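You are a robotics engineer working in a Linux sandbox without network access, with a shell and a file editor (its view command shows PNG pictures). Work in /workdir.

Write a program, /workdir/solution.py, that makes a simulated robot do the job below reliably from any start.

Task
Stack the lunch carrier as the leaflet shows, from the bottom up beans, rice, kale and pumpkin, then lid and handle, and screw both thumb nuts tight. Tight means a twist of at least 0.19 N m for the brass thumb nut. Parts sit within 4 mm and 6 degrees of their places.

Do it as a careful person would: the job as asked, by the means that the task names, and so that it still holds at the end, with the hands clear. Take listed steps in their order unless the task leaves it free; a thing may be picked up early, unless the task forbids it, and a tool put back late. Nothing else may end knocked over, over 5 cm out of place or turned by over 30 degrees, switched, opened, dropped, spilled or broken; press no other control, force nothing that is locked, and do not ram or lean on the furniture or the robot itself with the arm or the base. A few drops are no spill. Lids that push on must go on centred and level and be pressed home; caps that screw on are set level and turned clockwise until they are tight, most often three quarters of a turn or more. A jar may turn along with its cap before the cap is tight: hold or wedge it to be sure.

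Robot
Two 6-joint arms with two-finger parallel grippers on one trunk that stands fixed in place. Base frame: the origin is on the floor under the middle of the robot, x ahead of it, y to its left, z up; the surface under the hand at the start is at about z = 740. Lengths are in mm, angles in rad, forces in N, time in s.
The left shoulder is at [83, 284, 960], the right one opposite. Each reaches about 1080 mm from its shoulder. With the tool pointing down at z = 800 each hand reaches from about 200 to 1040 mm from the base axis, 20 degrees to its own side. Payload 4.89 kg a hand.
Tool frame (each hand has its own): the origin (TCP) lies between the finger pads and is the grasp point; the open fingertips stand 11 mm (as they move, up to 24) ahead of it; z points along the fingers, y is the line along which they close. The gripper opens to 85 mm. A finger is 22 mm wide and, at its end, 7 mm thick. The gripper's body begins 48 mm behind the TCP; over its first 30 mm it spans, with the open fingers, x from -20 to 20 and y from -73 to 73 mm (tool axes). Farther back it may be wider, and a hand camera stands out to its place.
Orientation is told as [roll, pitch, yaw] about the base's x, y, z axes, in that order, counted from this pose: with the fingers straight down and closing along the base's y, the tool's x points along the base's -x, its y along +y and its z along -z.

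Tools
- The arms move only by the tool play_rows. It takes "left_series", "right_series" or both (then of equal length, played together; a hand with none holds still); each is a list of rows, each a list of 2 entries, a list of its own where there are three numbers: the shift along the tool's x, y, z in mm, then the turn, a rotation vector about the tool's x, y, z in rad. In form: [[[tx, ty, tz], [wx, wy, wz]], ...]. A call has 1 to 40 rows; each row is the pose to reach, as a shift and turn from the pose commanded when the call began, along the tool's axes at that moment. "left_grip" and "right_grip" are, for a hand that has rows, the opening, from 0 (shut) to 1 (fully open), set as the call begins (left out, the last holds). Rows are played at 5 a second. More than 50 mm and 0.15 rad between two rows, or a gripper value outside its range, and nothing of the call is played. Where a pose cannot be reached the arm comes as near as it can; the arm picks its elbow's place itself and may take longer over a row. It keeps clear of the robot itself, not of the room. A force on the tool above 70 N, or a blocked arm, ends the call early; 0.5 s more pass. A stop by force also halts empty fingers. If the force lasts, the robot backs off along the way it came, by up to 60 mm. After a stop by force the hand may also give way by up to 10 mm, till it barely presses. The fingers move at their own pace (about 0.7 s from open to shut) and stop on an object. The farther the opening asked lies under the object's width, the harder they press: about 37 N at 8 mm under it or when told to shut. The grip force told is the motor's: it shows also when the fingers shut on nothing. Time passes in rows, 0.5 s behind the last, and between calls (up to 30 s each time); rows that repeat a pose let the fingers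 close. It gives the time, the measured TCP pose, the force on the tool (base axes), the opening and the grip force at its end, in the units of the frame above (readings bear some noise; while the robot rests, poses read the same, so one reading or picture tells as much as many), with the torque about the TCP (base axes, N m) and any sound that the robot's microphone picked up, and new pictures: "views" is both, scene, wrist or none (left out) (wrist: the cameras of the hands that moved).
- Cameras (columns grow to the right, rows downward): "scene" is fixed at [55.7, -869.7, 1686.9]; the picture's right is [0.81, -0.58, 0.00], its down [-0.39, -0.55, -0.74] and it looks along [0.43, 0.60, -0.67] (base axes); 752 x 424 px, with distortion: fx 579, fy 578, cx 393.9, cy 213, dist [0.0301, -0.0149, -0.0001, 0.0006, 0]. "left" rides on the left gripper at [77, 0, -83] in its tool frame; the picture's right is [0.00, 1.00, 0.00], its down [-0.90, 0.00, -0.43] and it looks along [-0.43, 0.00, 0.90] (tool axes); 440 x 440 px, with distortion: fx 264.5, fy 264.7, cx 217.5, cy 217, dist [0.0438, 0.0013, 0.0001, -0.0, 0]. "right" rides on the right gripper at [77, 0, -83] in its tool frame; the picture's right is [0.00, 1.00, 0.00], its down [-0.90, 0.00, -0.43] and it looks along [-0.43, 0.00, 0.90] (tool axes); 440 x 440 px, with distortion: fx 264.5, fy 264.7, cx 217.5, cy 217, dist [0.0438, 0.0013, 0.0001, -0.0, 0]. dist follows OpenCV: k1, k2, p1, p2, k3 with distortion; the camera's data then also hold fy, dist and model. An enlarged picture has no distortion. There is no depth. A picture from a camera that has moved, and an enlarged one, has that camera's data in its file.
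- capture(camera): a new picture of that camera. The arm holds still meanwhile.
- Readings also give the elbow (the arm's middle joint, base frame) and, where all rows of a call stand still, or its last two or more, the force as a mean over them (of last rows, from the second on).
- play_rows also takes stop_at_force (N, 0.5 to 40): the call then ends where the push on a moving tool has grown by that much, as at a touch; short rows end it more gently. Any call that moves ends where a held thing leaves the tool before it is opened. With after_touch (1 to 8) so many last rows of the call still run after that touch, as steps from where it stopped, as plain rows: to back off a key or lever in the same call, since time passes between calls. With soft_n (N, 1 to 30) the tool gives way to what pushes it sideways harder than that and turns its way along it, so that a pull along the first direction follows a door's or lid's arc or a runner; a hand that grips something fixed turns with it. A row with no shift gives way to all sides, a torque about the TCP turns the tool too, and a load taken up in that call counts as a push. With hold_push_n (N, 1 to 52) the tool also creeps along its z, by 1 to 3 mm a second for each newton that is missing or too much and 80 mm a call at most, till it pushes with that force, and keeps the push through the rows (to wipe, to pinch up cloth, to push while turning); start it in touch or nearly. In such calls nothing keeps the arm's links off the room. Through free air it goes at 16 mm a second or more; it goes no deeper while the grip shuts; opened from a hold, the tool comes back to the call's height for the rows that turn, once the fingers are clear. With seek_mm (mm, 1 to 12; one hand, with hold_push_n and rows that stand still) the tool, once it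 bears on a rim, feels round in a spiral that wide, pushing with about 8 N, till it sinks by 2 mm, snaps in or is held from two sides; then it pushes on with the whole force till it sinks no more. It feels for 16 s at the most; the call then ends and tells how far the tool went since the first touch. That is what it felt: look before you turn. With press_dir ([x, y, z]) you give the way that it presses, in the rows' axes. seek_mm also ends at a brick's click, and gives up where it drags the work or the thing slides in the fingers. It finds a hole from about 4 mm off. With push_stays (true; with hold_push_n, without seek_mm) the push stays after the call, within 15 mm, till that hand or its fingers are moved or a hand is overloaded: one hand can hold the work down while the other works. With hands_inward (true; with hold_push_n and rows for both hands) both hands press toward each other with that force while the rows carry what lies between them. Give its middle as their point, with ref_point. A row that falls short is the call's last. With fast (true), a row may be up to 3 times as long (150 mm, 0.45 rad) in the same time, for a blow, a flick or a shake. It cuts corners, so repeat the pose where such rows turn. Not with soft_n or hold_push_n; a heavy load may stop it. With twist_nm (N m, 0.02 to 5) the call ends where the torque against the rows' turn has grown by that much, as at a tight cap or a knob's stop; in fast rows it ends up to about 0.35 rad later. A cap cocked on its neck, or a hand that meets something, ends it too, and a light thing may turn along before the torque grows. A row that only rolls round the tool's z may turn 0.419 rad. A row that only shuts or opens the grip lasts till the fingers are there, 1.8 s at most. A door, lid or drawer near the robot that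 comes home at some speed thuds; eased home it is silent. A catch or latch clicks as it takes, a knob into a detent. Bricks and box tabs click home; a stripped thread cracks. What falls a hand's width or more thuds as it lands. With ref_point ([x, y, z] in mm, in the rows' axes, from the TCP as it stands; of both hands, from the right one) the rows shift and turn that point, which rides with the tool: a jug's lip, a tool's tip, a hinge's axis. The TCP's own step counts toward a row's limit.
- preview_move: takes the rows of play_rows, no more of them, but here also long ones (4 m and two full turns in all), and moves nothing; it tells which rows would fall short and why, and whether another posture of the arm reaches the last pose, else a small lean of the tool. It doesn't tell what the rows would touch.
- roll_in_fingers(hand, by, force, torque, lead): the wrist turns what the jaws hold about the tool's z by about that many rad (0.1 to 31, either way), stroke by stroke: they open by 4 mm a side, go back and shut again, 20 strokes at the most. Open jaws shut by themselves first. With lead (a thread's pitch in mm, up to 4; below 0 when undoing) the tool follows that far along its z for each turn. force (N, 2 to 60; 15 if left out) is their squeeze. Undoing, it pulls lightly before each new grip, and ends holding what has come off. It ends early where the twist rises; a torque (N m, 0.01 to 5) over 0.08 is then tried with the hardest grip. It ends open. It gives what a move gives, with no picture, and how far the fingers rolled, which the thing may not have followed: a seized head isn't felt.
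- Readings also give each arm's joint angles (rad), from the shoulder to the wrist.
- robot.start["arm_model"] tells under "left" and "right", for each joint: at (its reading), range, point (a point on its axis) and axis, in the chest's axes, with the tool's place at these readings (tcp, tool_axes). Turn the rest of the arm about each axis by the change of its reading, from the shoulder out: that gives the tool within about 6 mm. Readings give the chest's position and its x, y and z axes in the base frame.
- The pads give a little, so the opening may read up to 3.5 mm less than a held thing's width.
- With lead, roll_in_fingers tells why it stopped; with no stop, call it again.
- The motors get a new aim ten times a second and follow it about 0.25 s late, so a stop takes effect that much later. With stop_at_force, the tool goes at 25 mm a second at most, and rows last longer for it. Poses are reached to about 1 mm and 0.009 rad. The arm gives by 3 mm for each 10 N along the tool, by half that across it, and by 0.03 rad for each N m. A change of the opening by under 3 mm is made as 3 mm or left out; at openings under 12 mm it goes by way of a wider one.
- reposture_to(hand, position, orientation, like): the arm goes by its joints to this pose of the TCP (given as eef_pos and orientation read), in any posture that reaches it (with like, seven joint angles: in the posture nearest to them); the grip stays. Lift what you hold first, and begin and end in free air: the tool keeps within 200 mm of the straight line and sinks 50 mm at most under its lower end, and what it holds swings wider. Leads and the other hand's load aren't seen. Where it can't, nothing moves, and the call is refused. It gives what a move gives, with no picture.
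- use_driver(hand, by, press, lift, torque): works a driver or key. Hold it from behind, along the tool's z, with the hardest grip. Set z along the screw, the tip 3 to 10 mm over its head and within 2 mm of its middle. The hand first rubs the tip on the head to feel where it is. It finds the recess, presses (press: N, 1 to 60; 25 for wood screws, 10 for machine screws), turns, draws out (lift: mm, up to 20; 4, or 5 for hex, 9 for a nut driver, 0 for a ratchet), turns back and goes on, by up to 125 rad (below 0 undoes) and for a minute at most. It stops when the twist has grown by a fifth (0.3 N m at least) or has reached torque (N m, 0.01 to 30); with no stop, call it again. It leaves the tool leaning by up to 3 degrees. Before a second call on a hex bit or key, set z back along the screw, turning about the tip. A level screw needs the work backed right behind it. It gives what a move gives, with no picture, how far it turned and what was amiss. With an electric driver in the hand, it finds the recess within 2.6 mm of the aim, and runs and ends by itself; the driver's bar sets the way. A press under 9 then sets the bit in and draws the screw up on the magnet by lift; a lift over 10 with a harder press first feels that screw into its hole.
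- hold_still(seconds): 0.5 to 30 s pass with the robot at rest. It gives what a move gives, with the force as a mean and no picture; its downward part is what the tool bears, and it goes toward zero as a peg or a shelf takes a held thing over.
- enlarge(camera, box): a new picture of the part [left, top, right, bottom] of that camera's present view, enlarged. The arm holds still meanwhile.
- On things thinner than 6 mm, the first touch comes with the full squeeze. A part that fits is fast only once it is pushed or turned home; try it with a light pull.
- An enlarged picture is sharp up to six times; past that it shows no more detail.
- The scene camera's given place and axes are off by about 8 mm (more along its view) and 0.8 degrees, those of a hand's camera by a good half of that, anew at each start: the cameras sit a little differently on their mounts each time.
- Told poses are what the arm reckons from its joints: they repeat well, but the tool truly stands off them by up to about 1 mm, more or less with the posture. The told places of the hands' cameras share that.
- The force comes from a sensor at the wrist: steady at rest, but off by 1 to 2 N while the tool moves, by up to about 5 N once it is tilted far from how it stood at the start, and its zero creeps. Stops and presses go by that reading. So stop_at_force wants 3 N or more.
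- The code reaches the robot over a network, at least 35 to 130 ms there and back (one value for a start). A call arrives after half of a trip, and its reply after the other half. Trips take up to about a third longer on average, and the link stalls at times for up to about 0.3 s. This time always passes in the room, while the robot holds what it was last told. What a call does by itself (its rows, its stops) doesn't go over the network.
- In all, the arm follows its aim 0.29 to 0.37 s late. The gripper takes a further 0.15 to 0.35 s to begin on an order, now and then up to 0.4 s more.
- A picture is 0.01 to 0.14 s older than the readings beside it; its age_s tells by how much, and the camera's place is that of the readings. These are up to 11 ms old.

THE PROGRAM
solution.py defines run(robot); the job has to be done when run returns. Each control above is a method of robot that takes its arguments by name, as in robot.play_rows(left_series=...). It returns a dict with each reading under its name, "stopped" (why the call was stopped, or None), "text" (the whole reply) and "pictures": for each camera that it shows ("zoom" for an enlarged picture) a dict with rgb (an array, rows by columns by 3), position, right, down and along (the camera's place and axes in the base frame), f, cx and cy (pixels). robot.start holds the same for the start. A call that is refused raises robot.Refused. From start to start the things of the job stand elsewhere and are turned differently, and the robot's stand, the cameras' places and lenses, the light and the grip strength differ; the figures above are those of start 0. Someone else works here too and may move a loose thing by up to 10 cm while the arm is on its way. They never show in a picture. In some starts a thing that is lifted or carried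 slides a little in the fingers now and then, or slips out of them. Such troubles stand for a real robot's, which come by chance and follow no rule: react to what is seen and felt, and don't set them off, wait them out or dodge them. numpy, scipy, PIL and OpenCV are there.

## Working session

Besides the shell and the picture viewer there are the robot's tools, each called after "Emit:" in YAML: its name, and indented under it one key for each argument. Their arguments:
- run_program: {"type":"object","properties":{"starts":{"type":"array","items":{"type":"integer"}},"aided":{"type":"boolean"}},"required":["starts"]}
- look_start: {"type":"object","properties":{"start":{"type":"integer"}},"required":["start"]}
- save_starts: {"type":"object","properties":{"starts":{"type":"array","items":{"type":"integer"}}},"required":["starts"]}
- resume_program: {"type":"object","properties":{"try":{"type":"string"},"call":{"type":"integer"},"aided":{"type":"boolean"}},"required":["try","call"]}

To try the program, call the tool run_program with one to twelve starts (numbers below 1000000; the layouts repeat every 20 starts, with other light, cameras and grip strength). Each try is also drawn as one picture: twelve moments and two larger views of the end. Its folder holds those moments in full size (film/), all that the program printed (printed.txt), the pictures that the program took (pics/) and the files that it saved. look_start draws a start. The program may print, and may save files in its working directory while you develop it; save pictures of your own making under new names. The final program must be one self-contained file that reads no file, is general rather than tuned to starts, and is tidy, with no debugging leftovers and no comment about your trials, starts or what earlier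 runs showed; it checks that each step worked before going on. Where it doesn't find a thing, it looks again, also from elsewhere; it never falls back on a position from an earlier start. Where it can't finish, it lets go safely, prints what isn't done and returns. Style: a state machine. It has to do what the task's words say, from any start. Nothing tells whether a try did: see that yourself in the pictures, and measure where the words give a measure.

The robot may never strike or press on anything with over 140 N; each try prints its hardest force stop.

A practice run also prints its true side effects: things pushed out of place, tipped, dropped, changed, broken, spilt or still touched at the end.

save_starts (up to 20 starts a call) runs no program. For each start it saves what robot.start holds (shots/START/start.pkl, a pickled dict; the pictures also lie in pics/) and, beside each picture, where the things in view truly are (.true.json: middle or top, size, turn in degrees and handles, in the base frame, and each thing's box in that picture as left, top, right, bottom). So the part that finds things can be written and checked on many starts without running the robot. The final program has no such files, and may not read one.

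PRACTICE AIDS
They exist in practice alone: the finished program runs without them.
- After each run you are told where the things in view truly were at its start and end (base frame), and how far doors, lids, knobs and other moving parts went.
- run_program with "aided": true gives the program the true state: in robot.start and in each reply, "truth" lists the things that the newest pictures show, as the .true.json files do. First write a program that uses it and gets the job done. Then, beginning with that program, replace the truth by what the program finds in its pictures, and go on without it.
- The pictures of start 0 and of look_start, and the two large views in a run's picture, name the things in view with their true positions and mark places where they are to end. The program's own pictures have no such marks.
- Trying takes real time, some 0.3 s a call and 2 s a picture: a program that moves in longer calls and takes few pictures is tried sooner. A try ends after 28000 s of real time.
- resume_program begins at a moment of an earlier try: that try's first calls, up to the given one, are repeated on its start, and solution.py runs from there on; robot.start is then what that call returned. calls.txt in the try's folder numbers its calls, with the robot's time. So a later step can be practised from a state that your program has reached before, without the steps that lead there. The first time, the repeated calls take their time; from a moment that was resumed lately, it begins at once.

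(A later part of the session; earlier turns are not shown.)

View /workdir/v/scenes0.png

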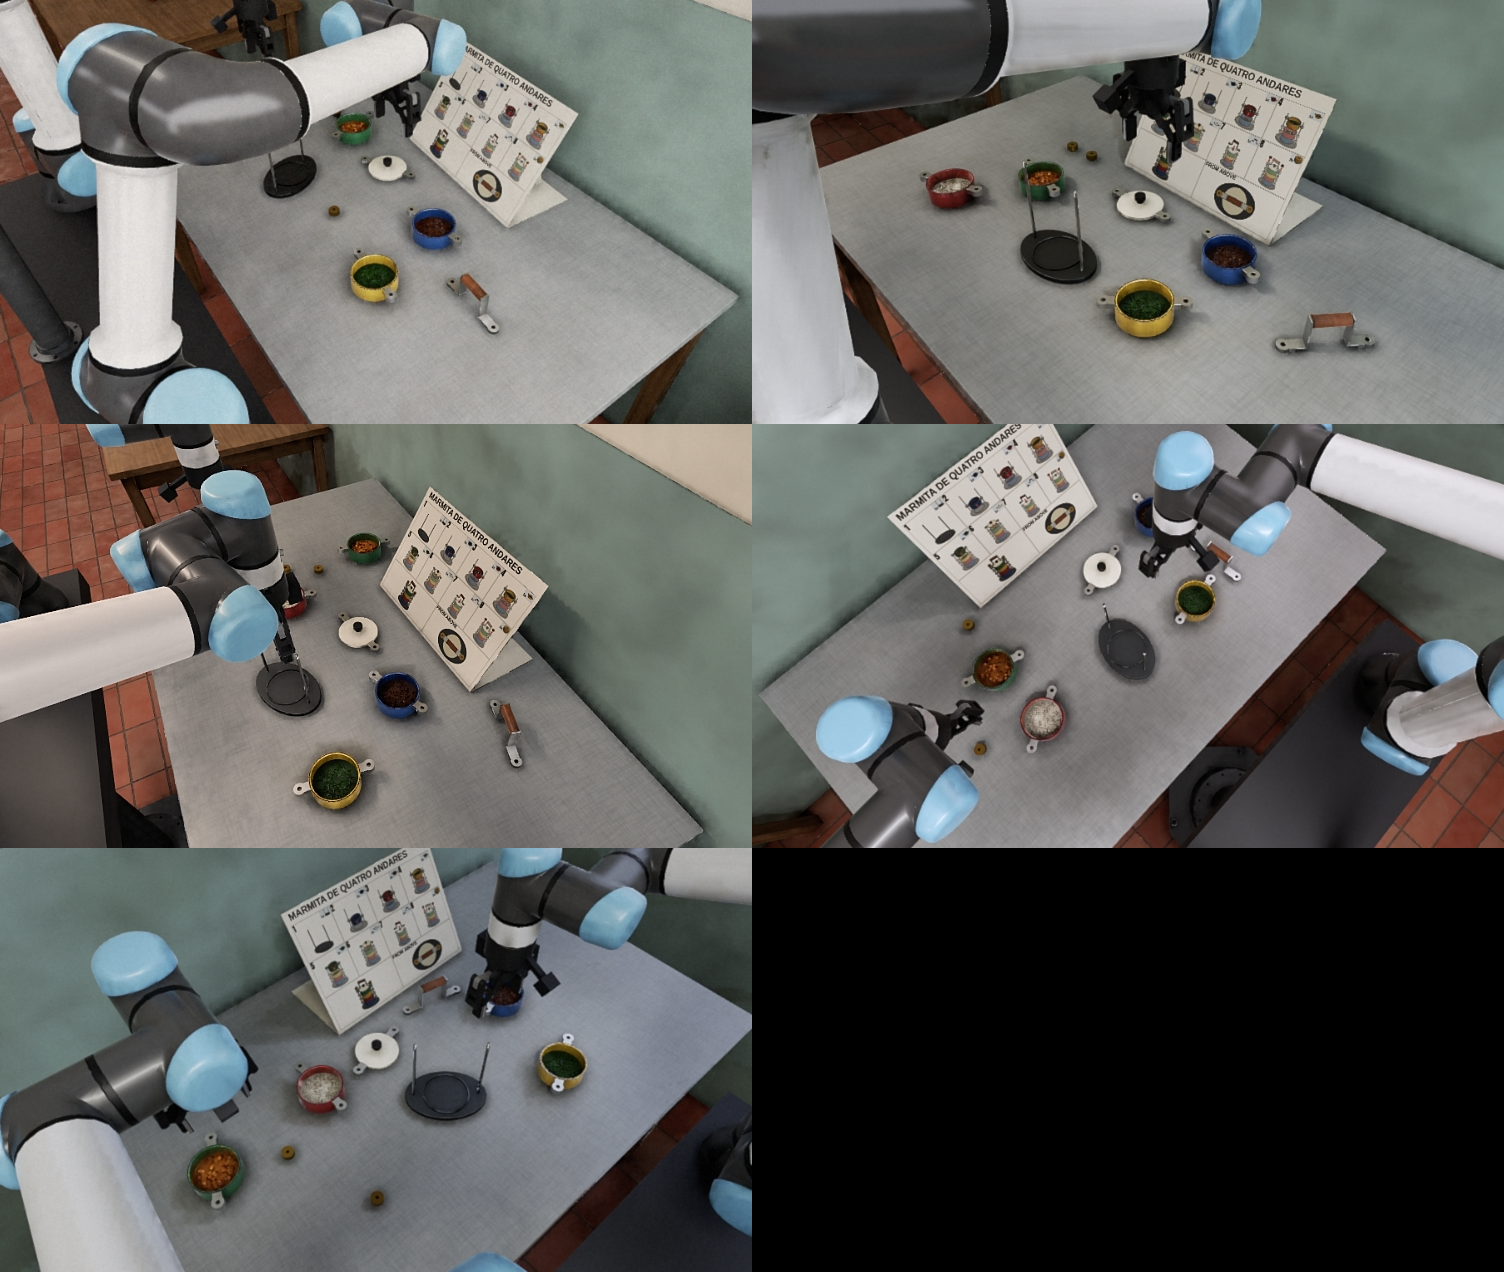

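View /workdir/v/scenes1.png

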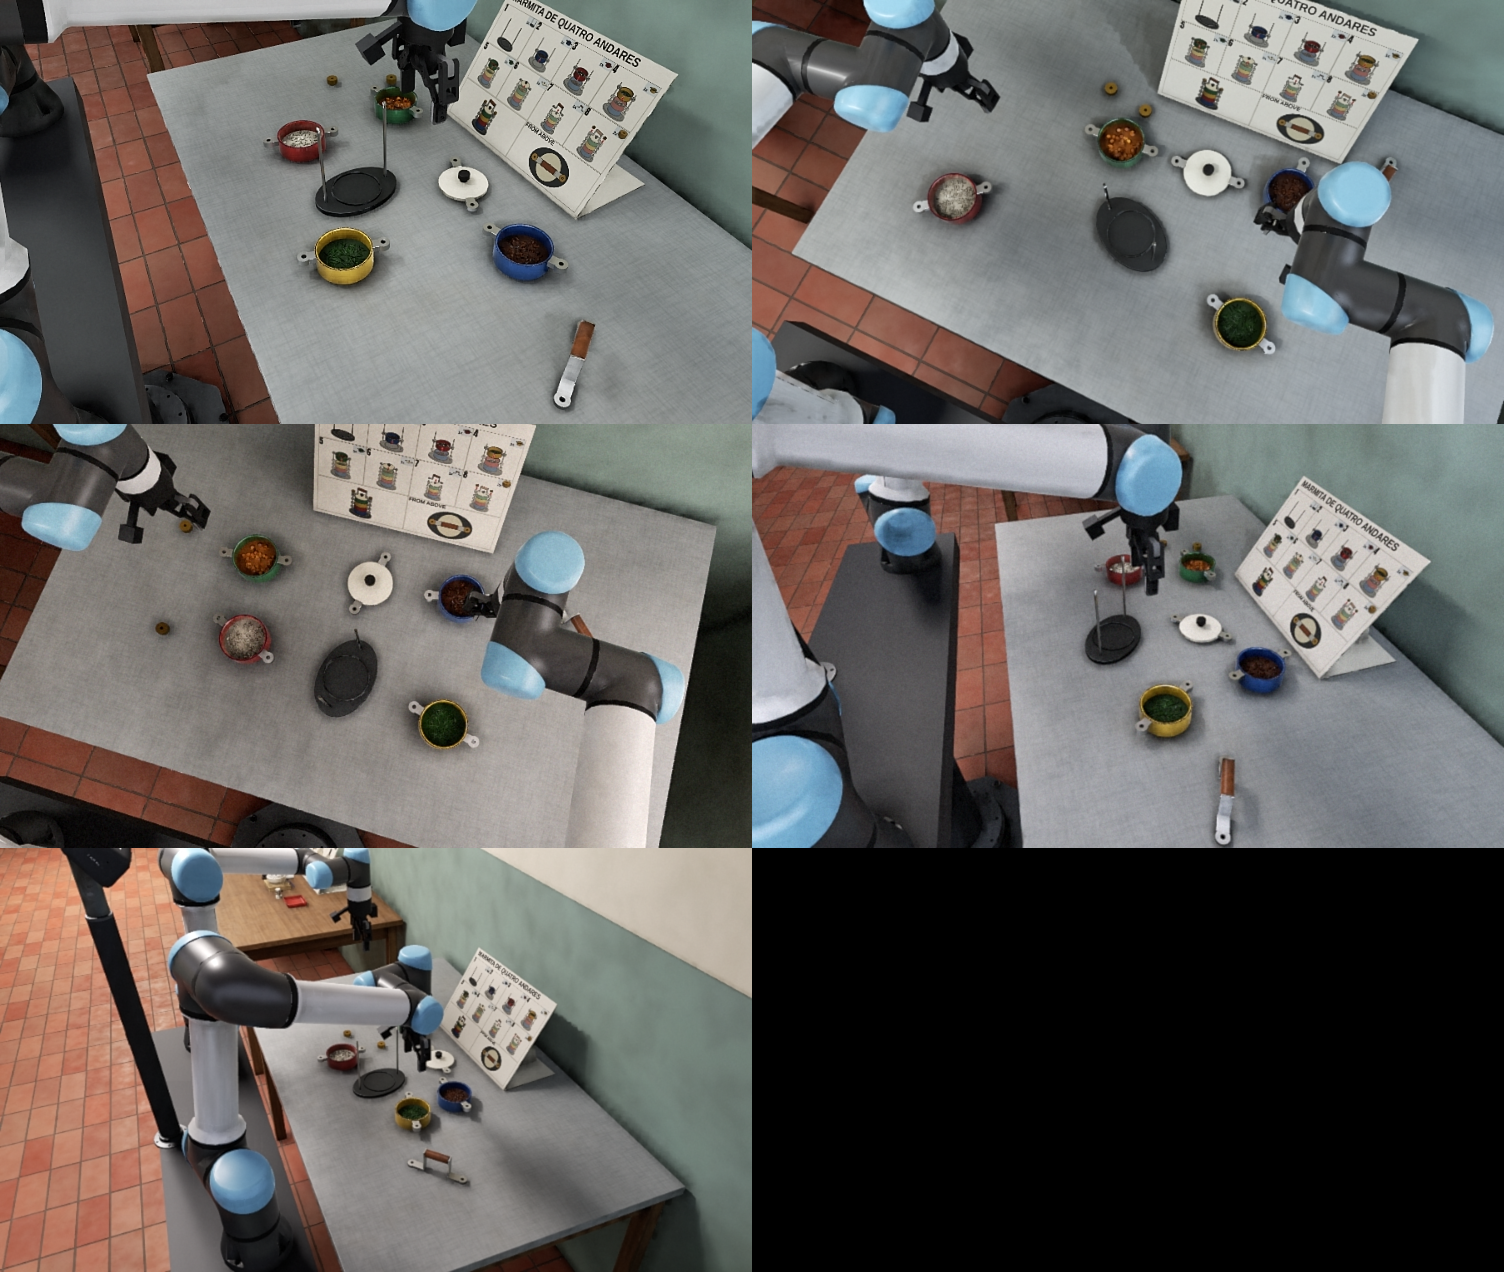

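View /workdir/v/scenes2.png

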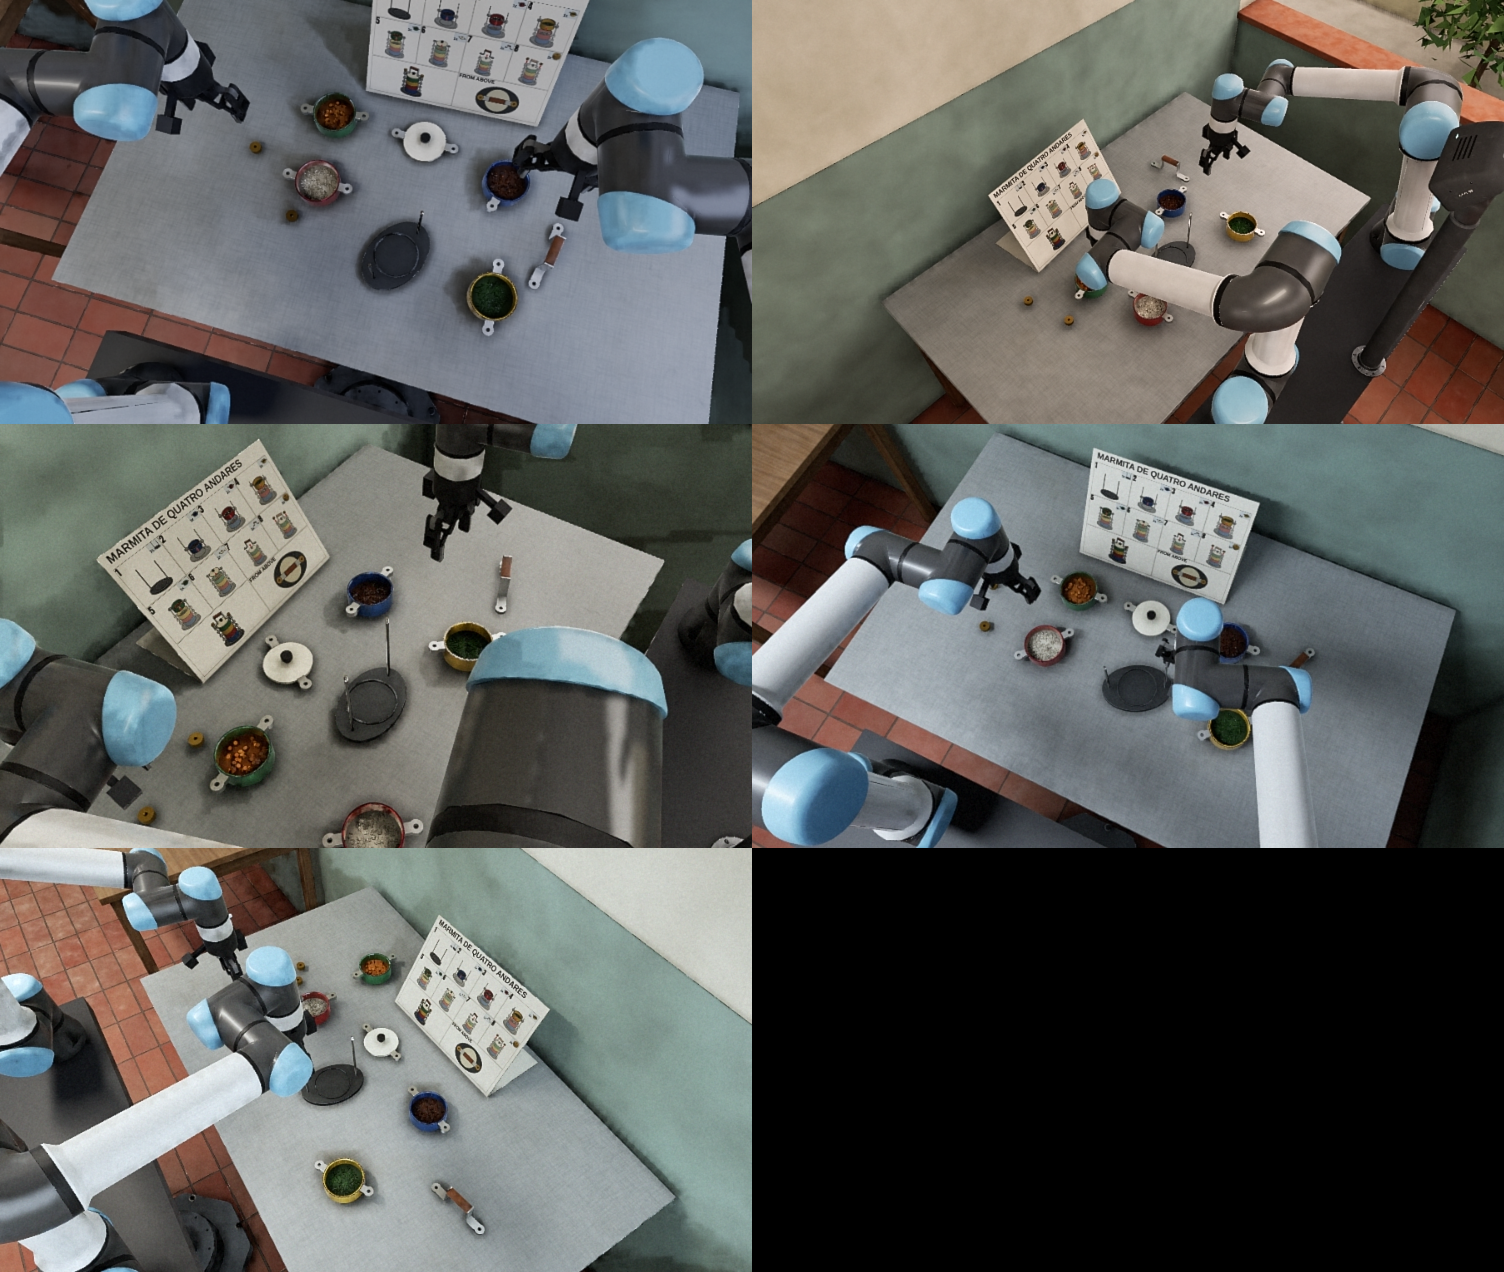

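View /workdir/v/scenes3.png

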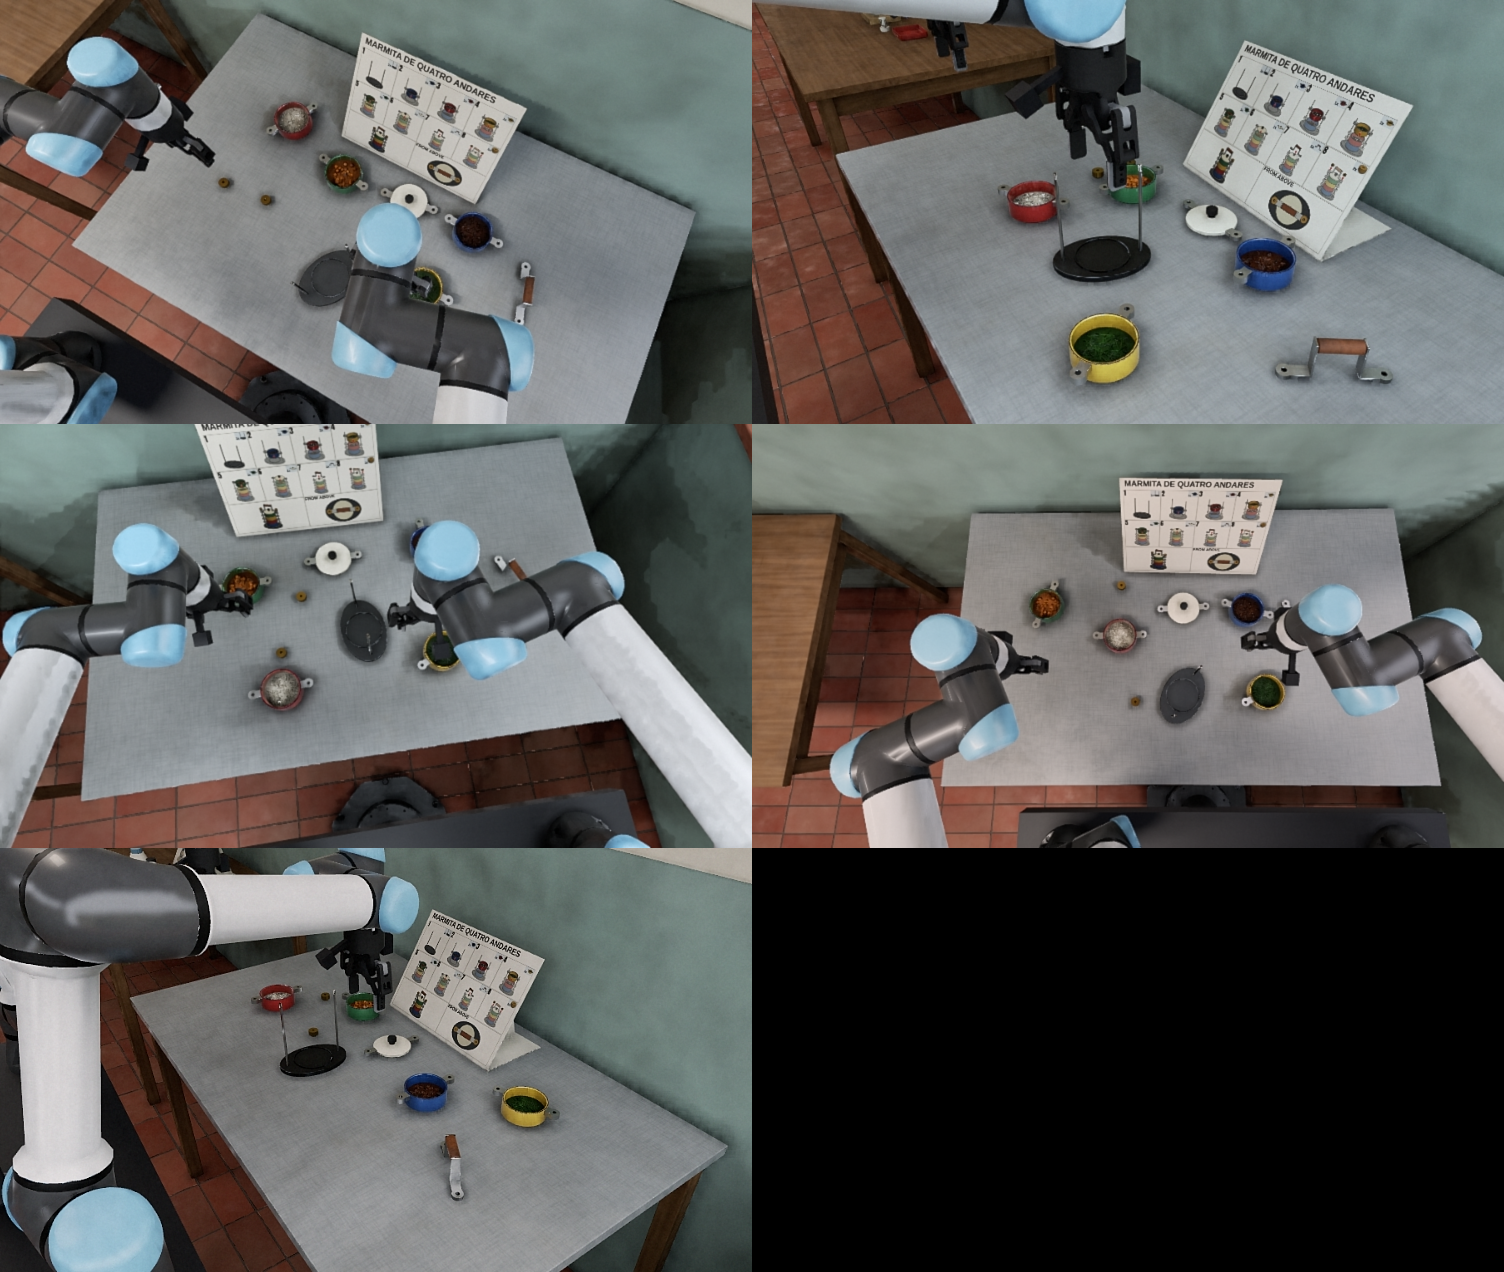

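```bash
cd /workdir && mkdir -p dev && cat > dev/base.py <<'EOF'
import math, pickle
import numpy as np
from scipy.spatial.transform import Rotation as Rot
R0 = np.diag([-1.0, 1.0, -1.0])
def rot_of(o):
    return Rot.from_euler('xyz', o).as_matrix() @ R0
def down(yaw, pitch=0.0, roll=0.0):
    return Rot.from_euler('z', yaw).as_matrix() @ Rot.from_euler('xy', [roll, pitch]).as_matrix() @ R0
class Arm:
    def __init__(s, robot, side):
        s.robot, s.side = robot, side
        s.last = robot.start
        s.sync()
    def sync(s):
        s.p = np.array(s.last[s.side + '_eef_pos'], float)
        s.R = rot_of(s.last[s.side + '_orientation'])
    def rows(s, p, R, step=40.0, turn=0.14):
        d = s.R.T @ (np.array(p, float) - s.p)
        w = Rot.from_matrix(s.R.T @ R).as_rotvec()
        n = max(1, int(math.ceil(max(np.linalg.norm(d) / step, np.linalg.norm(w) / turn))))
        return n, d, w
    def go(s, p=None, R=None, grip=None, step=40.0, turn=0.14, hold=0, **kw):
        p = s.p if p is None else np.array(p, float)
        R = s.R if R is None else R
        while True:
            n, d, w = s.rows(p, R, step, turn)
            m = min(n, 40 - hold)
            rows = [[(d * (i + 1) / n).tolist(), (w * (i + 1) / n).tolist()] for i in range(m)]
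            if m == n: rows += [rows[-1]] * hold
            a = {s.side + '_series': rows}
            if grip is not None: a[s.side + '_grip'] = grip
            r = s.robot.play_rows(**a, **kw)
            s.last = r
            s.p = s.p + s.R @ d * m / n
            s.R = s.R @ Rot.from_rotvec(w * m / n).as_matrix()
            if r['stopped']:
                s.sync(); return r
            if m == n: return r
def look_at(cam_pos, target, yaw):
    """tool pose so that the hand camera stands at cam_pos and looks at target"""
    a = np.array(target, float) - cam_pos; a /= np.linalg.norm(a)
    r = np.array([-math.sin(yaw), math.cos(yaw), 0]); r = r - a * (r @ a); r /= np.linalg.norm(r)
    dn = np.cross(a, r)
    C = np.array([r, dn, a]).T
    Ct = np.array([[0, 1, 0], [-0.9023, 0, -0.4312], [-0.4312, 0, 0.9023]]).T
    R = Rot.from_matrix(C @ Ct.T).as_matrix()
    return np.array(cam_pos) - R @ np.array([77, 0, -83.]), R
def truth(r, name):
    t = r['truth']
    t = t['things'] if isinstance(t, dict) else t
    return [x for x in t if name in x['name']]
EOF
cat > dev/e1.py <<'EOF'
def run(robot):
    print(robot.start['truth'])
    L, Rr = Arm(robot, 'left'), Arm(robot, 'right')
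    r = L.go([500, 450, 1100]); print(r['text']); print(r.keys())
    # leaflet
    p, R = look_at(np.array([620., -48, 1080]), [900, -48, 873], 0)
    r = Rr.go(p, R, views='wrist'); print(r['text'])
    r = robot.enlarge(camera='right', box=[60, 80, 380, 330]); print(r['text']); print({k:v for k,v in r['pictures']['zoom'].items() if k!='rgb'}, r['pictures']['zoom']['rgb'].shape)
    r = Rr.go([500, -222, 1000], down(0))
    # kale tin from above and the side
    p, R = look_at(np.array([516., -222, 1000]), [516, -222, 780], 0)
    r = Rr.go(p, R, views='wrist')
    r = robot.enlarge(camera='right', box=[110, 110, 330, 330])
    p, R = look_at(np.array([380., -358, 900]), [516, -222, 760], math.radians(45))
    r = Rr.go(p + [0,0,100], R); r = Rr.go(p, R, views='both'); print(r['text'])
    r = robot.enlarge(camera='right', box=[110, 110, 330, 330])
    r = Rr.go(p + [0,0,150], R)
    # frame
    p, R = look_at(np.array([330., 3, 1020]), [503, 3, 880], 0)
    r = Rr.go([300,-200,1050], R); r = Rr.go(p, R, views='both'); print(r['text'])
    r = robot.enlarge(camera='right', box=[90, 90, 350, 350])
    r = robot.enlarge(camera='right', box=[100, 180, 180, 300])
    r = robot.enlarge(camera='scene', box=[250, 140, 390, 300])
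    r = robot.enlarge(camera='scene', box=[500, 290, 650, 380])
    r = robot.enlarge(camera='scene', box=[300, 130, 440, 240])
EOF
cat dev/base.py dev/e1.py > solution.py
```

```text
(no output)
```

Emit:
run_program:
  starts: [1]
  aided: true

```text
start 1: the program ran to its end; ended at 17 s after 17 calls; force stops 0; side effects: none; picture: runs/002_start1/film.png
truly, at the start (base frame, mm): lunch carrier frame middle [503.0, 3.0, 834.0], turned -87.0 degrees; blue bean tin middle [714.0, -241.0, 761.0], turned -104.0 degrees; red rice tin middle [461.0, 326.0, 761.0], turned -68.0 degrees; yellow kale tin middle [516.0, -222.0, 761.0], turned 135.0 degrees; green pumpkin tin middle [619.0, 215.0, 761.0], turned -102.0 degrees; lunch carrier lid middle [726.0, 11.0, 758.0], turned -86.0 degrees; lunch carrier handle middle [683.0, -468.0, 774.0], turned -39.0 degrees; brass thumb nut middle [779.0, 236.0, 748.0], turned 124.0 degrees; brass thumb nut middle [773.0, 303.0, 748.0], turned 47.0 degrees; lunch carrier leaflet middle [914.0, -48.0, 873.0], turned -90.0 degrees
truly, at the end (base frame, mm): lunch carrier frame middle [503.0, 3.0, 834.0], turned -87.0 degrees; blue bean tin middle [714.0, -241.0, 761.0], turned -104.0 degrees; red rice tin middle [461.0, 326.0, 761.0], turned -68.0 degrees; yellow kale tin middle [516.0, -222.0, 761.0], turned 135.0 degrees; green pumpkin tin middle [619.0, 215.0, 761.0], turned -102.0 degrees; lunch carrier lid middle [726.0, 11.0, 758.0], turned -86.0 degrees; lunch carrier handle middle [683.0, -468.0, 774.0], turned -39.0 degrees; brass thumb nut middle [779.0, 236.0, 748.0], turned 124.0 degrees; brass thumb nut middle [773.0, 303.0, 748.0], turned 47.0 degrees
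0.01]
left_finger_gap: 85.1
left_grip_force: 0.1
left_joint angles: [-0.375, -0.166, 0.0, 1.831, 1.665, 1.571, -0.377]
left_elbow: [-3.0, 388.0, 1379.0]
right_eef_pos: [726.2, -47.4, 1042.7]
right_orientation: [0.002, -0.483, -0.004]
right_contact_force: [-1.3, -1.1, 0.1]
right_moment: [0.14, -0.15, 0.07]
right_finger_gap: 85.1
right_grip_force: 0.1
right_joint angles: [0.389, 0.469, 0.0, 1.428, 2.349, 1.747, 0.353]
right_elbow: [235.0, -340.1, 1339.2]
right joints allow a turn about the tool's z of: [2.618, -3.316]
chest position: [-0.1, -0.0, 959.9]
chest axes: [[1.0, 0.0001, 0.0001], [-0.0001, 1.0, 0.0001], [-0.0001, -0.0001, 1.0]]
1.40 times; it has an f, cx and cy of its own
{'position': array([ 620.1,  -48.3, 1080.5]), 'right': array([0.0032, 1.    , 0.0038]), 'down': array([ 0.5987, -0.0049,  0.801 ]), 'along': array([ 8.010e-01, -3.000e-04, -5.987e-01]), 'f': 369.5, 'cx': 216.6, 'cy': 236.2, 'age_s': 0.056} (440, 440, 3)
clock: 11.5
left_eef_pos: [499.8, 450.0, 1100.0]
left_orientation: [0.0, 0.0, 0.0]
left_contact_force: [-0.1, 0.4, -0.5]
left_moment: [-0.05, 0.01, 0.0]
left_finger_gap: 85.1
left_grip_force: 0.0
left_joint angles: [-0.377, -0.166, 0.0, 1.831, 1.665, 1.571, -0.377]
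left_elbow: [-3.0, 388.0, 1379.0]
right_eef_pos: [455.5, -282.0, 863.4]
right_orientation: [-0.003, -0.496, 0.789]
right_contact_force: [-0.4, -0.3, 0.1]
right_moment: [0.05, -0.06, 0.0]
right_finger_gap: 85.1
right_grip_force: 0.1
right_joint angles: [-0.255, -0.024, 0.0, 2.621, 2.866, 1.148, -0.984]
right_elbow: [52.0, -411.1, 1385.2]
right joints allow a turn about the tool's z of: [4.014, -1.92]
chest position: [-0.1, 0.2, 959.9]
chest axes: [[1.0, 0.0, 0.0001], [0.0, 1.0, -0.0001], [-0.0001, 0.0001, 1.0]]
clock: 17.0
left_eef_pos: [499.8, 449.9, 1100.1]
left_orientation: [0.0, 0.0, 0.0]
left_contact_force: [0.0, 0.4, -0.7]
left_moment: [-0.06, 0.0, -0.01]
left_finger_gap: 85.1
left_grip_force: 0.1
left_joint angles: [-0.377, -0.166, 0.0, 1.831, 1.665, 1.571, -0.377]
left_elbow: [-3.0, 388.0, 1379.0]
right_eef_pos: [434.9, 3.6, 978.2]
right_orientation: [0.0, -0.444, 0.002]
right_contact_force: [-1.0, -1.1, -0.2]
right_moment: [0.16, -0.13, 0.07]
right_finger_gap: 85.1
right_grip_force: 0.1
right_joint angles: [0.733, 0.15, 0.0, 2.007, 2.498, 1.862, 0.681]
right_elbow: [102.9, -372.1, 1380.0]
right joints allow a turn about the tool's z of: [2.269, -3.665]
chest position: [0.0, 0.1, 959.9]
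chest axes: [[1.0, 0.0001, 0.0001], [-0.0001, 1.0, 0.0], [-0.0001, 0.0, 1.0]]
```

```bash
cd /workdir && ls runs/002_start1 runs/002_start1/pics; cat runs/002_start1/calls.txt; head -c 1500 runs/002_start1/printed.txt; grep -n dict_keys runs/002_start1/printed.txt
cat > dev/mont.py <<'EOF'
import sys
from PIL import Image
out, cols, scale = sys.argv[1], int(sys.argv[2]), float(sys.argv[3])
ims = [Image.open(f).convert('RGB') for f in sys.argv[4:]]
ims = [i.resize((int(i.width*scale), int(i.height*scale)), Image.LANCZOS) for i in ims]
w, h = max(i.width for i in ims), max(i.height for i in ims)
rows = (len(ims)+cols-1)//cols
M = Image.new('RGB', (w*cols, h*rows))
for k, i in enumerate(ims): M.paste(i, ((k%cols)*w, (k//cols)*h))
M.save(out)
EOF
```

```text
runs/002_start1:
calls.txt
film
film.png
pics
printed.txt
solution.py

runs/002_start1/pics:
000_left.json
000_left.png
000_right.json
000_right.png
000_scene.json
000_scene.png
002_right.json
002_right.png
003_zoom.json
003_zoom.png
006_right.json
006_right.png
007_zoom.json
007_zoom.png
009_right.json
009_right.png
009_scene.json
009_scene.png
010_zoom.json
010_zoom.png
013_right.json
013_right.png
013_scene.json
013_scene.png
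014_zoom.json
014_zoom.png
015_zoom.json
015_zoom.png
016_zoom.json
016_zoom.png
017_zoom.json
017_zoom.png
018_zoom.json
018_zoom.png
1 2.0 s play_rows
2 3.9 s play_rows
3 3.9 s enlarge
4 6.2 s play_rows
5 7.7 s play_rows
6 7.8 s enlarge
7 10.2 s play_rows
8 11.5 s play_rows
9 11.6 s enlarge
10 13.1 s play_rows
11 14.9 s play_rows
12 17.0 s play_rows
13 17.1 s enlarge
14 17.1 s enlarge
15 17.2 s enlarge
16 17.3 s enlarge
17 17.4 s enlarge
[{'name': 'lunch carrier frame', 'centre': [503.0, 3.0, 834.0], 'size': [176.0, 120.0, 189.0], 'yaw': -87.0, 'tilt': 0, 'foot_top_z': [740.0, 929.0]}, {'name': 'blue bean tin', 'centre': [714.0, -241.0, 761.0], 'size': [161.0, 100.0, 42.0], 'yaw': -104.0, 'tilt': 0, 'foot_top_z': [740.0, 782.0]}, {'name': 'red rice tin', 'centre': [461.0, 326.0, 761.0], 'size': [161.0, 100.0, 42.0], 'yaw': -68.0, 'tilt': 0, 'foot_top_z': [740.0, 782.0]}, {'name': 'yellow kale tin', 'centre': [516.0, -222.0, 761.0], 'size': [161.0, 100.0, 42.0], 'yaw': 135.0, 'tilt': 0, 'foot_top_z': [740.0, 782.0]}, {'name': 'green pumpkin tin', 'centre': [619.0, 215.0, 761.0], 'size': [161.0, 100.0, 42.0], 'yaw': -102.0, 'tilt': 0, 'foot_top_z': [740.0, 782.0]}, {'name': 'lunch carrier lid', 'centre': [726.0, 11.0, 758.0], 'size': [161.0, 100.0, 36.0], 'yaw': -86.0, 'tilt': 0, 'foot_top_z': [740.0, 776.0]}, {'name': 'lunch carrier handle', 'centre': [683.0, -468.0, 774.0], 'size': [161.0, 23.0, 68.0], 'yaw': -39.0, 'tilt': 0, 'foot_top_z': [740.0, 808.0]}, {'name': 'brass thumb nut', 'centre': [779.0, 236.0, 748.0], 'size': [26.0, 26.0, 17.0], 'yaw': 124.0, 'tilt': 0, 'foot_top_z': [740.0, 757.0]}, {'name': 'brass thumb nut', 'centre': [773.0, 303.0, 748.0], 'size': [26.0, 26.0, 17.0], 'yaw': 47.0, 'tilt': 0, 'foot_top_z': [740.0, 757.0]}, {'name': 'lunch carrier leaflet',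 'centre': [914.0, -48.0, 873.0], 'size': [420.0, 193.0, 265.0], 'yaw': -90.0, 'tilt': 0, 'foot_top_z': [740.0, 1005.0]}]
clock: 2.0
left_22:dict_keys(['stopped', 'text', 'clock', 'left_eef_pos', 'left_orientation', 'left_contact_force', 'left_moment', 'left_finger_gap', 'left_grip_force', 'left_joint angles', 'left_elbow', 'right_eef_pos', 'right_orientation', 'right_contact_force', 'right_moment', 'right_finger_gap', 'right_grip_force', 'right_joint angles', 'right_elbow', "left joints allow a turn about the tool's z of", 'chest position', 'chest axes', 'truth', 'pictures'])
```

```bash
cd /workdir && P=runs/002_start1/pics; python3 dev/mont.py v/a.png 3 1.3 $P/003_zoom.png $P/007_zoom.png $P/010_zoom.png $P/013_right.png $P/014_zoom.png $P/015_zoom.png; python3 dev/mont.py v/b.png 2 1.0 $P/013_scene.png $P/016_zoom.png $P/017_zoom.png $P/018_zoom.png
```

```text
(no output)
```

View /workdir/v/a.png

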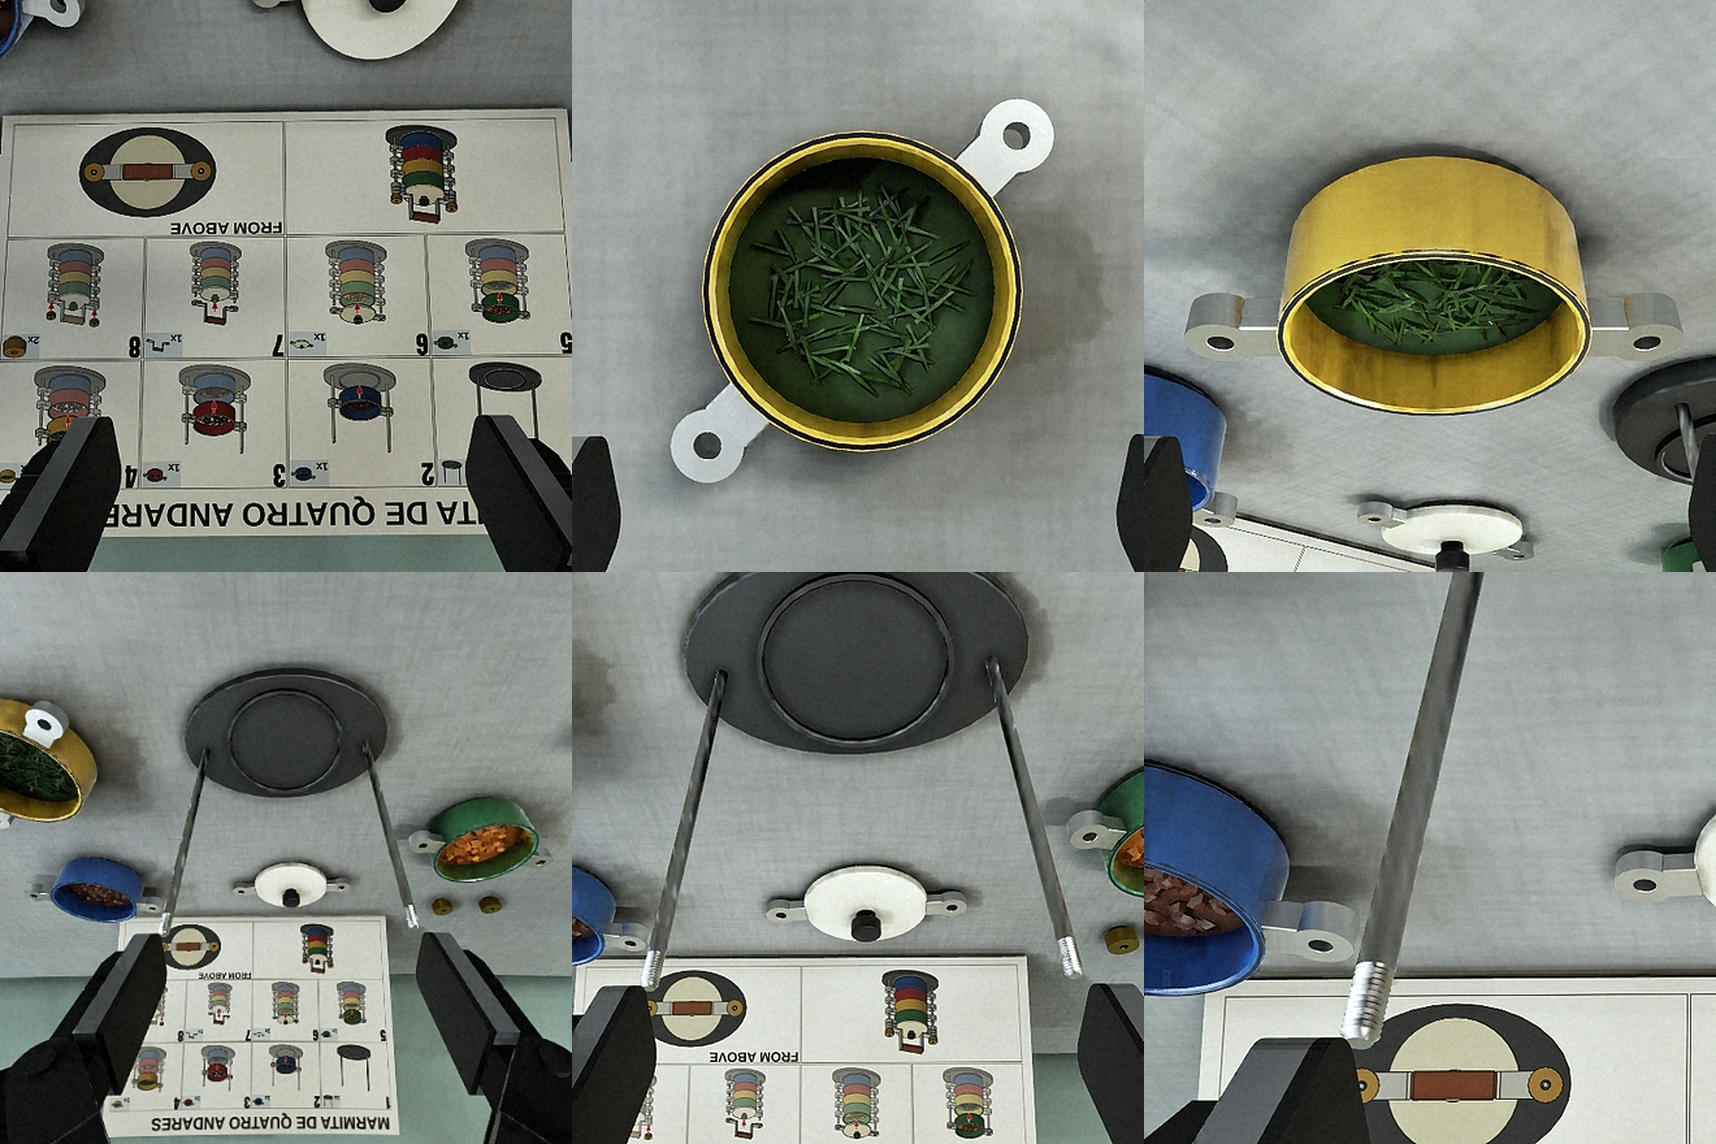

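View /workdir/v/b.png

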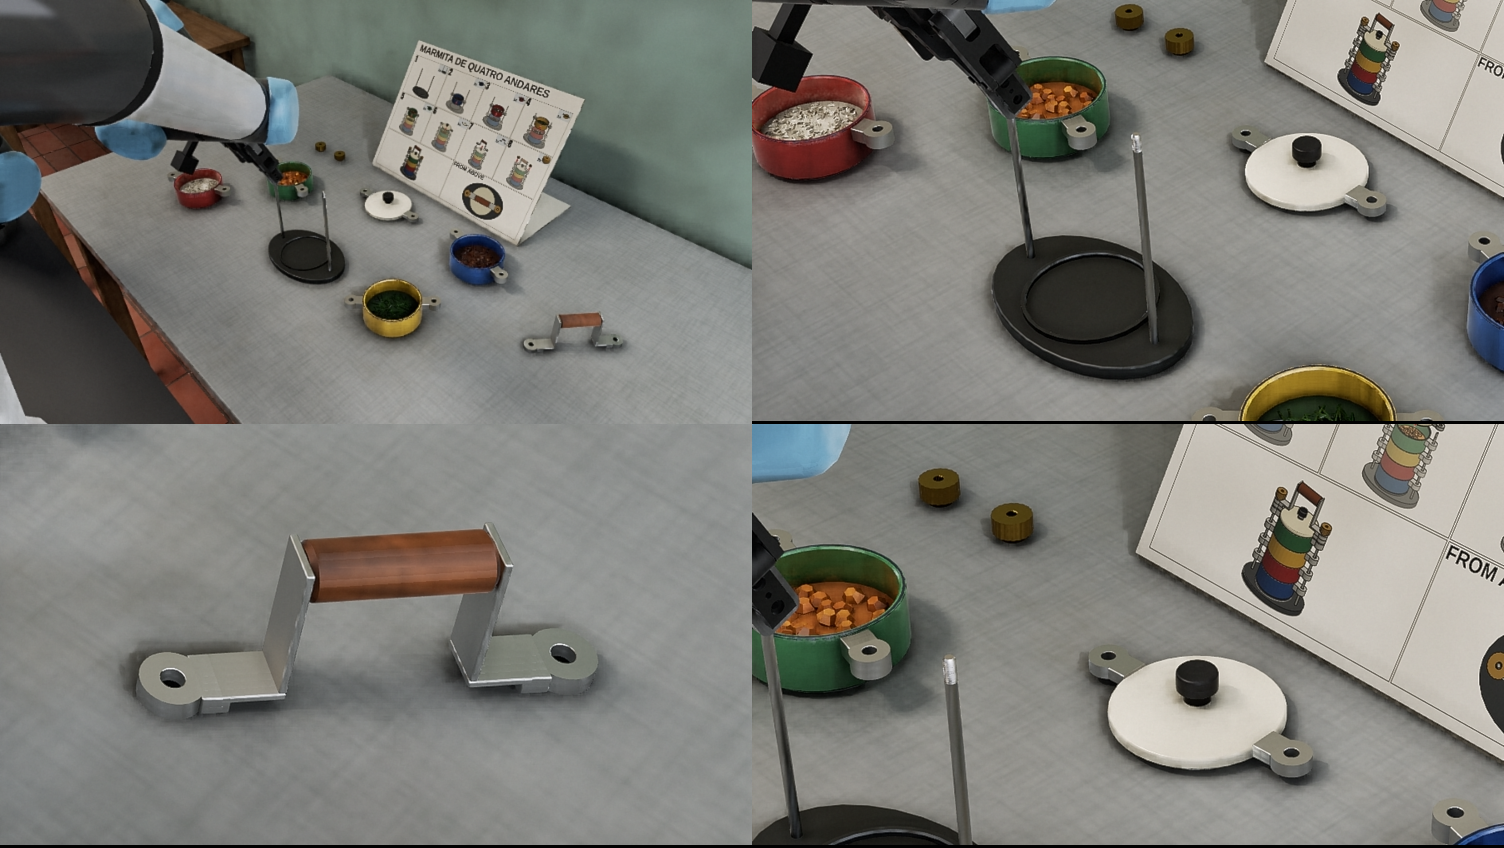

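```bash
cd /workdir
cat >> dev/base.py <<'EOF'
def brief(r, side):
    print(r['clock'], r['stopped'], r[side+'_eef_pos'], r[side+'_orientation'], 'F', r[side+'_contact_force'], 'M', r[side+'_moment'], 'gap', r[side+'_finger_gap'], r[side+'_grip_force'], [l for l in r['text'].split('\n') if not l.startswith(('left','right','chest','clock'))])
def px(pic, P):
    d = np.array(P, float) - pic['position']
    z = d @ pic['along']
    return pic['cx'] + pic['f'] * (d @ pic['right']) / z, pic['cy'] + pic['f'] * (d @ pic['down']) / z, z
def zoom_scene(robot, P, size):
    u, v, z = px(robot.start['pictures']['scene'], P)
    h = size * robot.start['pictures']['scene']['f'] / z / 2
    return robot.enlarge(camera='scene', box=[int(u - h * 1.77), int(v - h), int(u + h * 1.77), int(v + h)])
def show(r, name):
    for t in truth(r, name): print('   true', t['name'], t['centre'], t['yaw'], t['tilt'], t['foot_top_z'])
EOF
cat > dev/e2.py <<'EOF'
def run(robot):
    L, A = Arm(robot, 'left'), Arm(robot, 'right')
    L.go([500, 450, 1100])
    t = truth(robot.start, 'blue')[0]; f = truth(robot.start, 'frame')[0]
    c = np.array(t['centre']); a = math.radians(t['yaw']) + math.pi   # tool yaw: camera at -a side
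    R = down(a)
    ey = R[:, 1]
    print('ey', ey)
    g = c + ey * 48.5      # tin on the tool's -y side
    g[2] = 782 + 24 - 14
    r = A.go(g + [0, 0, 120], R, grip=0.25, views='wrist'); brief(r, 'right')
    r = A.go(g + [0, 0, 20], R); brief(r, 'right')
    r = A.go(g, R, stop_at_force=5, views='wrist'); brief(r, 'right')
    zoom_scene(robot, g, 130)
    r = A.go(grip=0, hold=5, views='wrist'); brief(r, 'right'); show(r, 'blue')
    zoom_scene(robot, g, 130)
    r = A.go(g + [0, 0, 60], step=15, hold=3, views='both'); brief(r, 'right'); show(r, 'blue')
    zoom_scene(robot, g + [0,0,50], 130)
    r = A.go(g + [0, 0, 210], step=25, hold=3); brief(r, 'right')
    a = math.radians(f['yaw']) + math.pi
    R = down(a); ey = R[:, 1]
    g2 = np.array(f['centre']) + ey * 48.5; g2[2] = 1000
    r = A.go(g2 - ey * 100, R, step=25, hold=3, views='both'); brief(r, 'right'); show(r, 'blue')
    r = A.go(g2 - [0,0,30], R, step=25, hold=3, views='both'); brief(r, 'right'); show(r, 'blue')
    zoom_scene(robot, [503, 3, 940], 160)
    r = A.go([g2[0], g2[1], 802], stop_at_force=6, views='both'); brief(r, 'right'); show(r, 'blue'); show(r, 'frame')
    zoom_scene(robot, [503, 3, 940], 160)
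EOF
cat dev/base.py dev/e2.py > solution.py
```

```text
(no output)
```

Emit:
run_program:
  starts: [1]
  aided: true

```text
start 1: the program ran to its end; ended at 28 s after 15 calls; force stops 0; side effects: none; picture: runs/003_start1/film.png
truly, at the start (base frame, mm): lunch carrier frame middle [503.0, 3.0, 834.0], turned -87.0 degrees; blue bean tin middle [714.0, -241.0, 761.0], turned -104.0 degrees; red rice tin middle [461.0, 326.0, 761.0], turned -68.0 degrees; yellow kale tin middle [516.0, -222.0, 761.0], turned 135.0 degrees; green pumpkin tin middle [619.0, 215.0, 761.0], turned -102.0 degrees; lunch carrier lid middle [726.0, 11.0, 758.0], turned -86.0 degrees; lunch carrier handle middle [683.0, -468.0, 774.0], turned -39.0 degrees; brass thumb nut middle [779.0, 236.0, 748.0], turned 124.0 degrees; brass thumb nut middle [773.0, 303.0, 748.0], turned 47.0 degrees; lunch carrier leaflet middle [914.0, -48.0, 873.0], turned -90.0 degrees
truly, at the end (base frame, mm): lunch carrier frame middle [503.0, 3.0, 834.0], turned -87.0 degrees; blue bean tin middle [722.0, -182.0, 761.0], turned -105.0 degrees; red rice tin middle [461.0, 326.0, 761.0], turned -68.0 degrees; yellow kale tin middle [516.0, -222.0, 761.0], turned 135.0 degrees; green pumpkin tin middle [619.0, 215.0, 761.0], turned -102.0 degrees; lunch carrier lid middle [726.0, 11.0, 758.0], turned -86.0 degrees; lunch carrier handle middle [683.0, -468.0, 774.0], turned -39.0 degrees; brass thumb nut middle [779.0, 236.0, 748.0], turned 124.0 degrees; brass thumb nut middle [773.0, 303.0, 748.0], turned 47.0 degrees
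ey [-0.97029573  0.2419219   0.        ]
4.5 None [666.8, -229.3, 912.2] [0.0, -0.002, 1.326] F [0.1, 0.6, 0.0] M [-0.06, 0.03, 0.0] gap 20.7 0.1 []
5.8 None [667.1, -228.4, 811.9] [0.0, -0.002, 1.323] F [0.1, 0.3, 0.3] M [-0.03, -0.01, 0.01] gap 20.7 0.0 []
7.3 None [666.8, -228.5, 792.4] [0.0, -0.002, 1.323] F [0.0, 0.3, 0.1] M [-0.03, -0.01, 0.0] gap 20.7 0.1 []
9.7 None [666.9, -228.5, 792.4] [0.0, -0.002, 1.323] F [0.5, 0.1, 0.0] M [0.0, 0.07, 0.0] gap 0.0 18.8 []
   true blue bean tin [722.0, -182.0, 761.0] -105.0 0 [740.0, 782.0]
11.8 None [666.9, -229.0, 852.2] [0.0, -0.002, 1.323] F [0.5, 0.1, -0.3] M [-0.03, 0.08, 0.01] gap 0.0 18.6 []
   true blue bean tin [722.0, -182.0, 761.0] -105.0 0 [740.0, 782.0]
14.4 None [666.6, -229.3, 1001.8] [0.0, -0.002, 1.323] F [0.0, 0.7, -0.2] M [-0.1, 0.0, 0.01] gap 0.0 19.5 []
17.8 None [554.1, 5.8, 999.9] [0.002, 0.002, 1.623] F [0.1, 0.1, -0.1] M [0.01, 0.0, -0.01] gap 0.0 19.9 []
   true blue bean tin [722.0, -182.0, 761.0] -105.0 0 [740.0, 782.0]
20.1 None [454.6, 0.6, 969.8] [0.002, 0.002, 1.623] F [0.5, 0.7, -0.1] M [-0.08, 0.07, 0.0] gap 0.0 19.8 []
   true blue bean tin [722.0, -182.0, 761.0] -105.0 0 [740.0, 782.0]
27.6 None [455.1, 0.6, 802.6] [0.0, 0.002, 1.623] F [-0.1, 0.6, 0.4] M [-0.07, -0.02, 0.02] gap 0.0 19.4 []
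   true blue bean tin [722.0, -182.0, 761.0] -105.0 0 [740.0, 782.0]
   true lunch carrier frame [503.0, 3.0, 834.0] -87.0 0 [740.0, 929.0]
```

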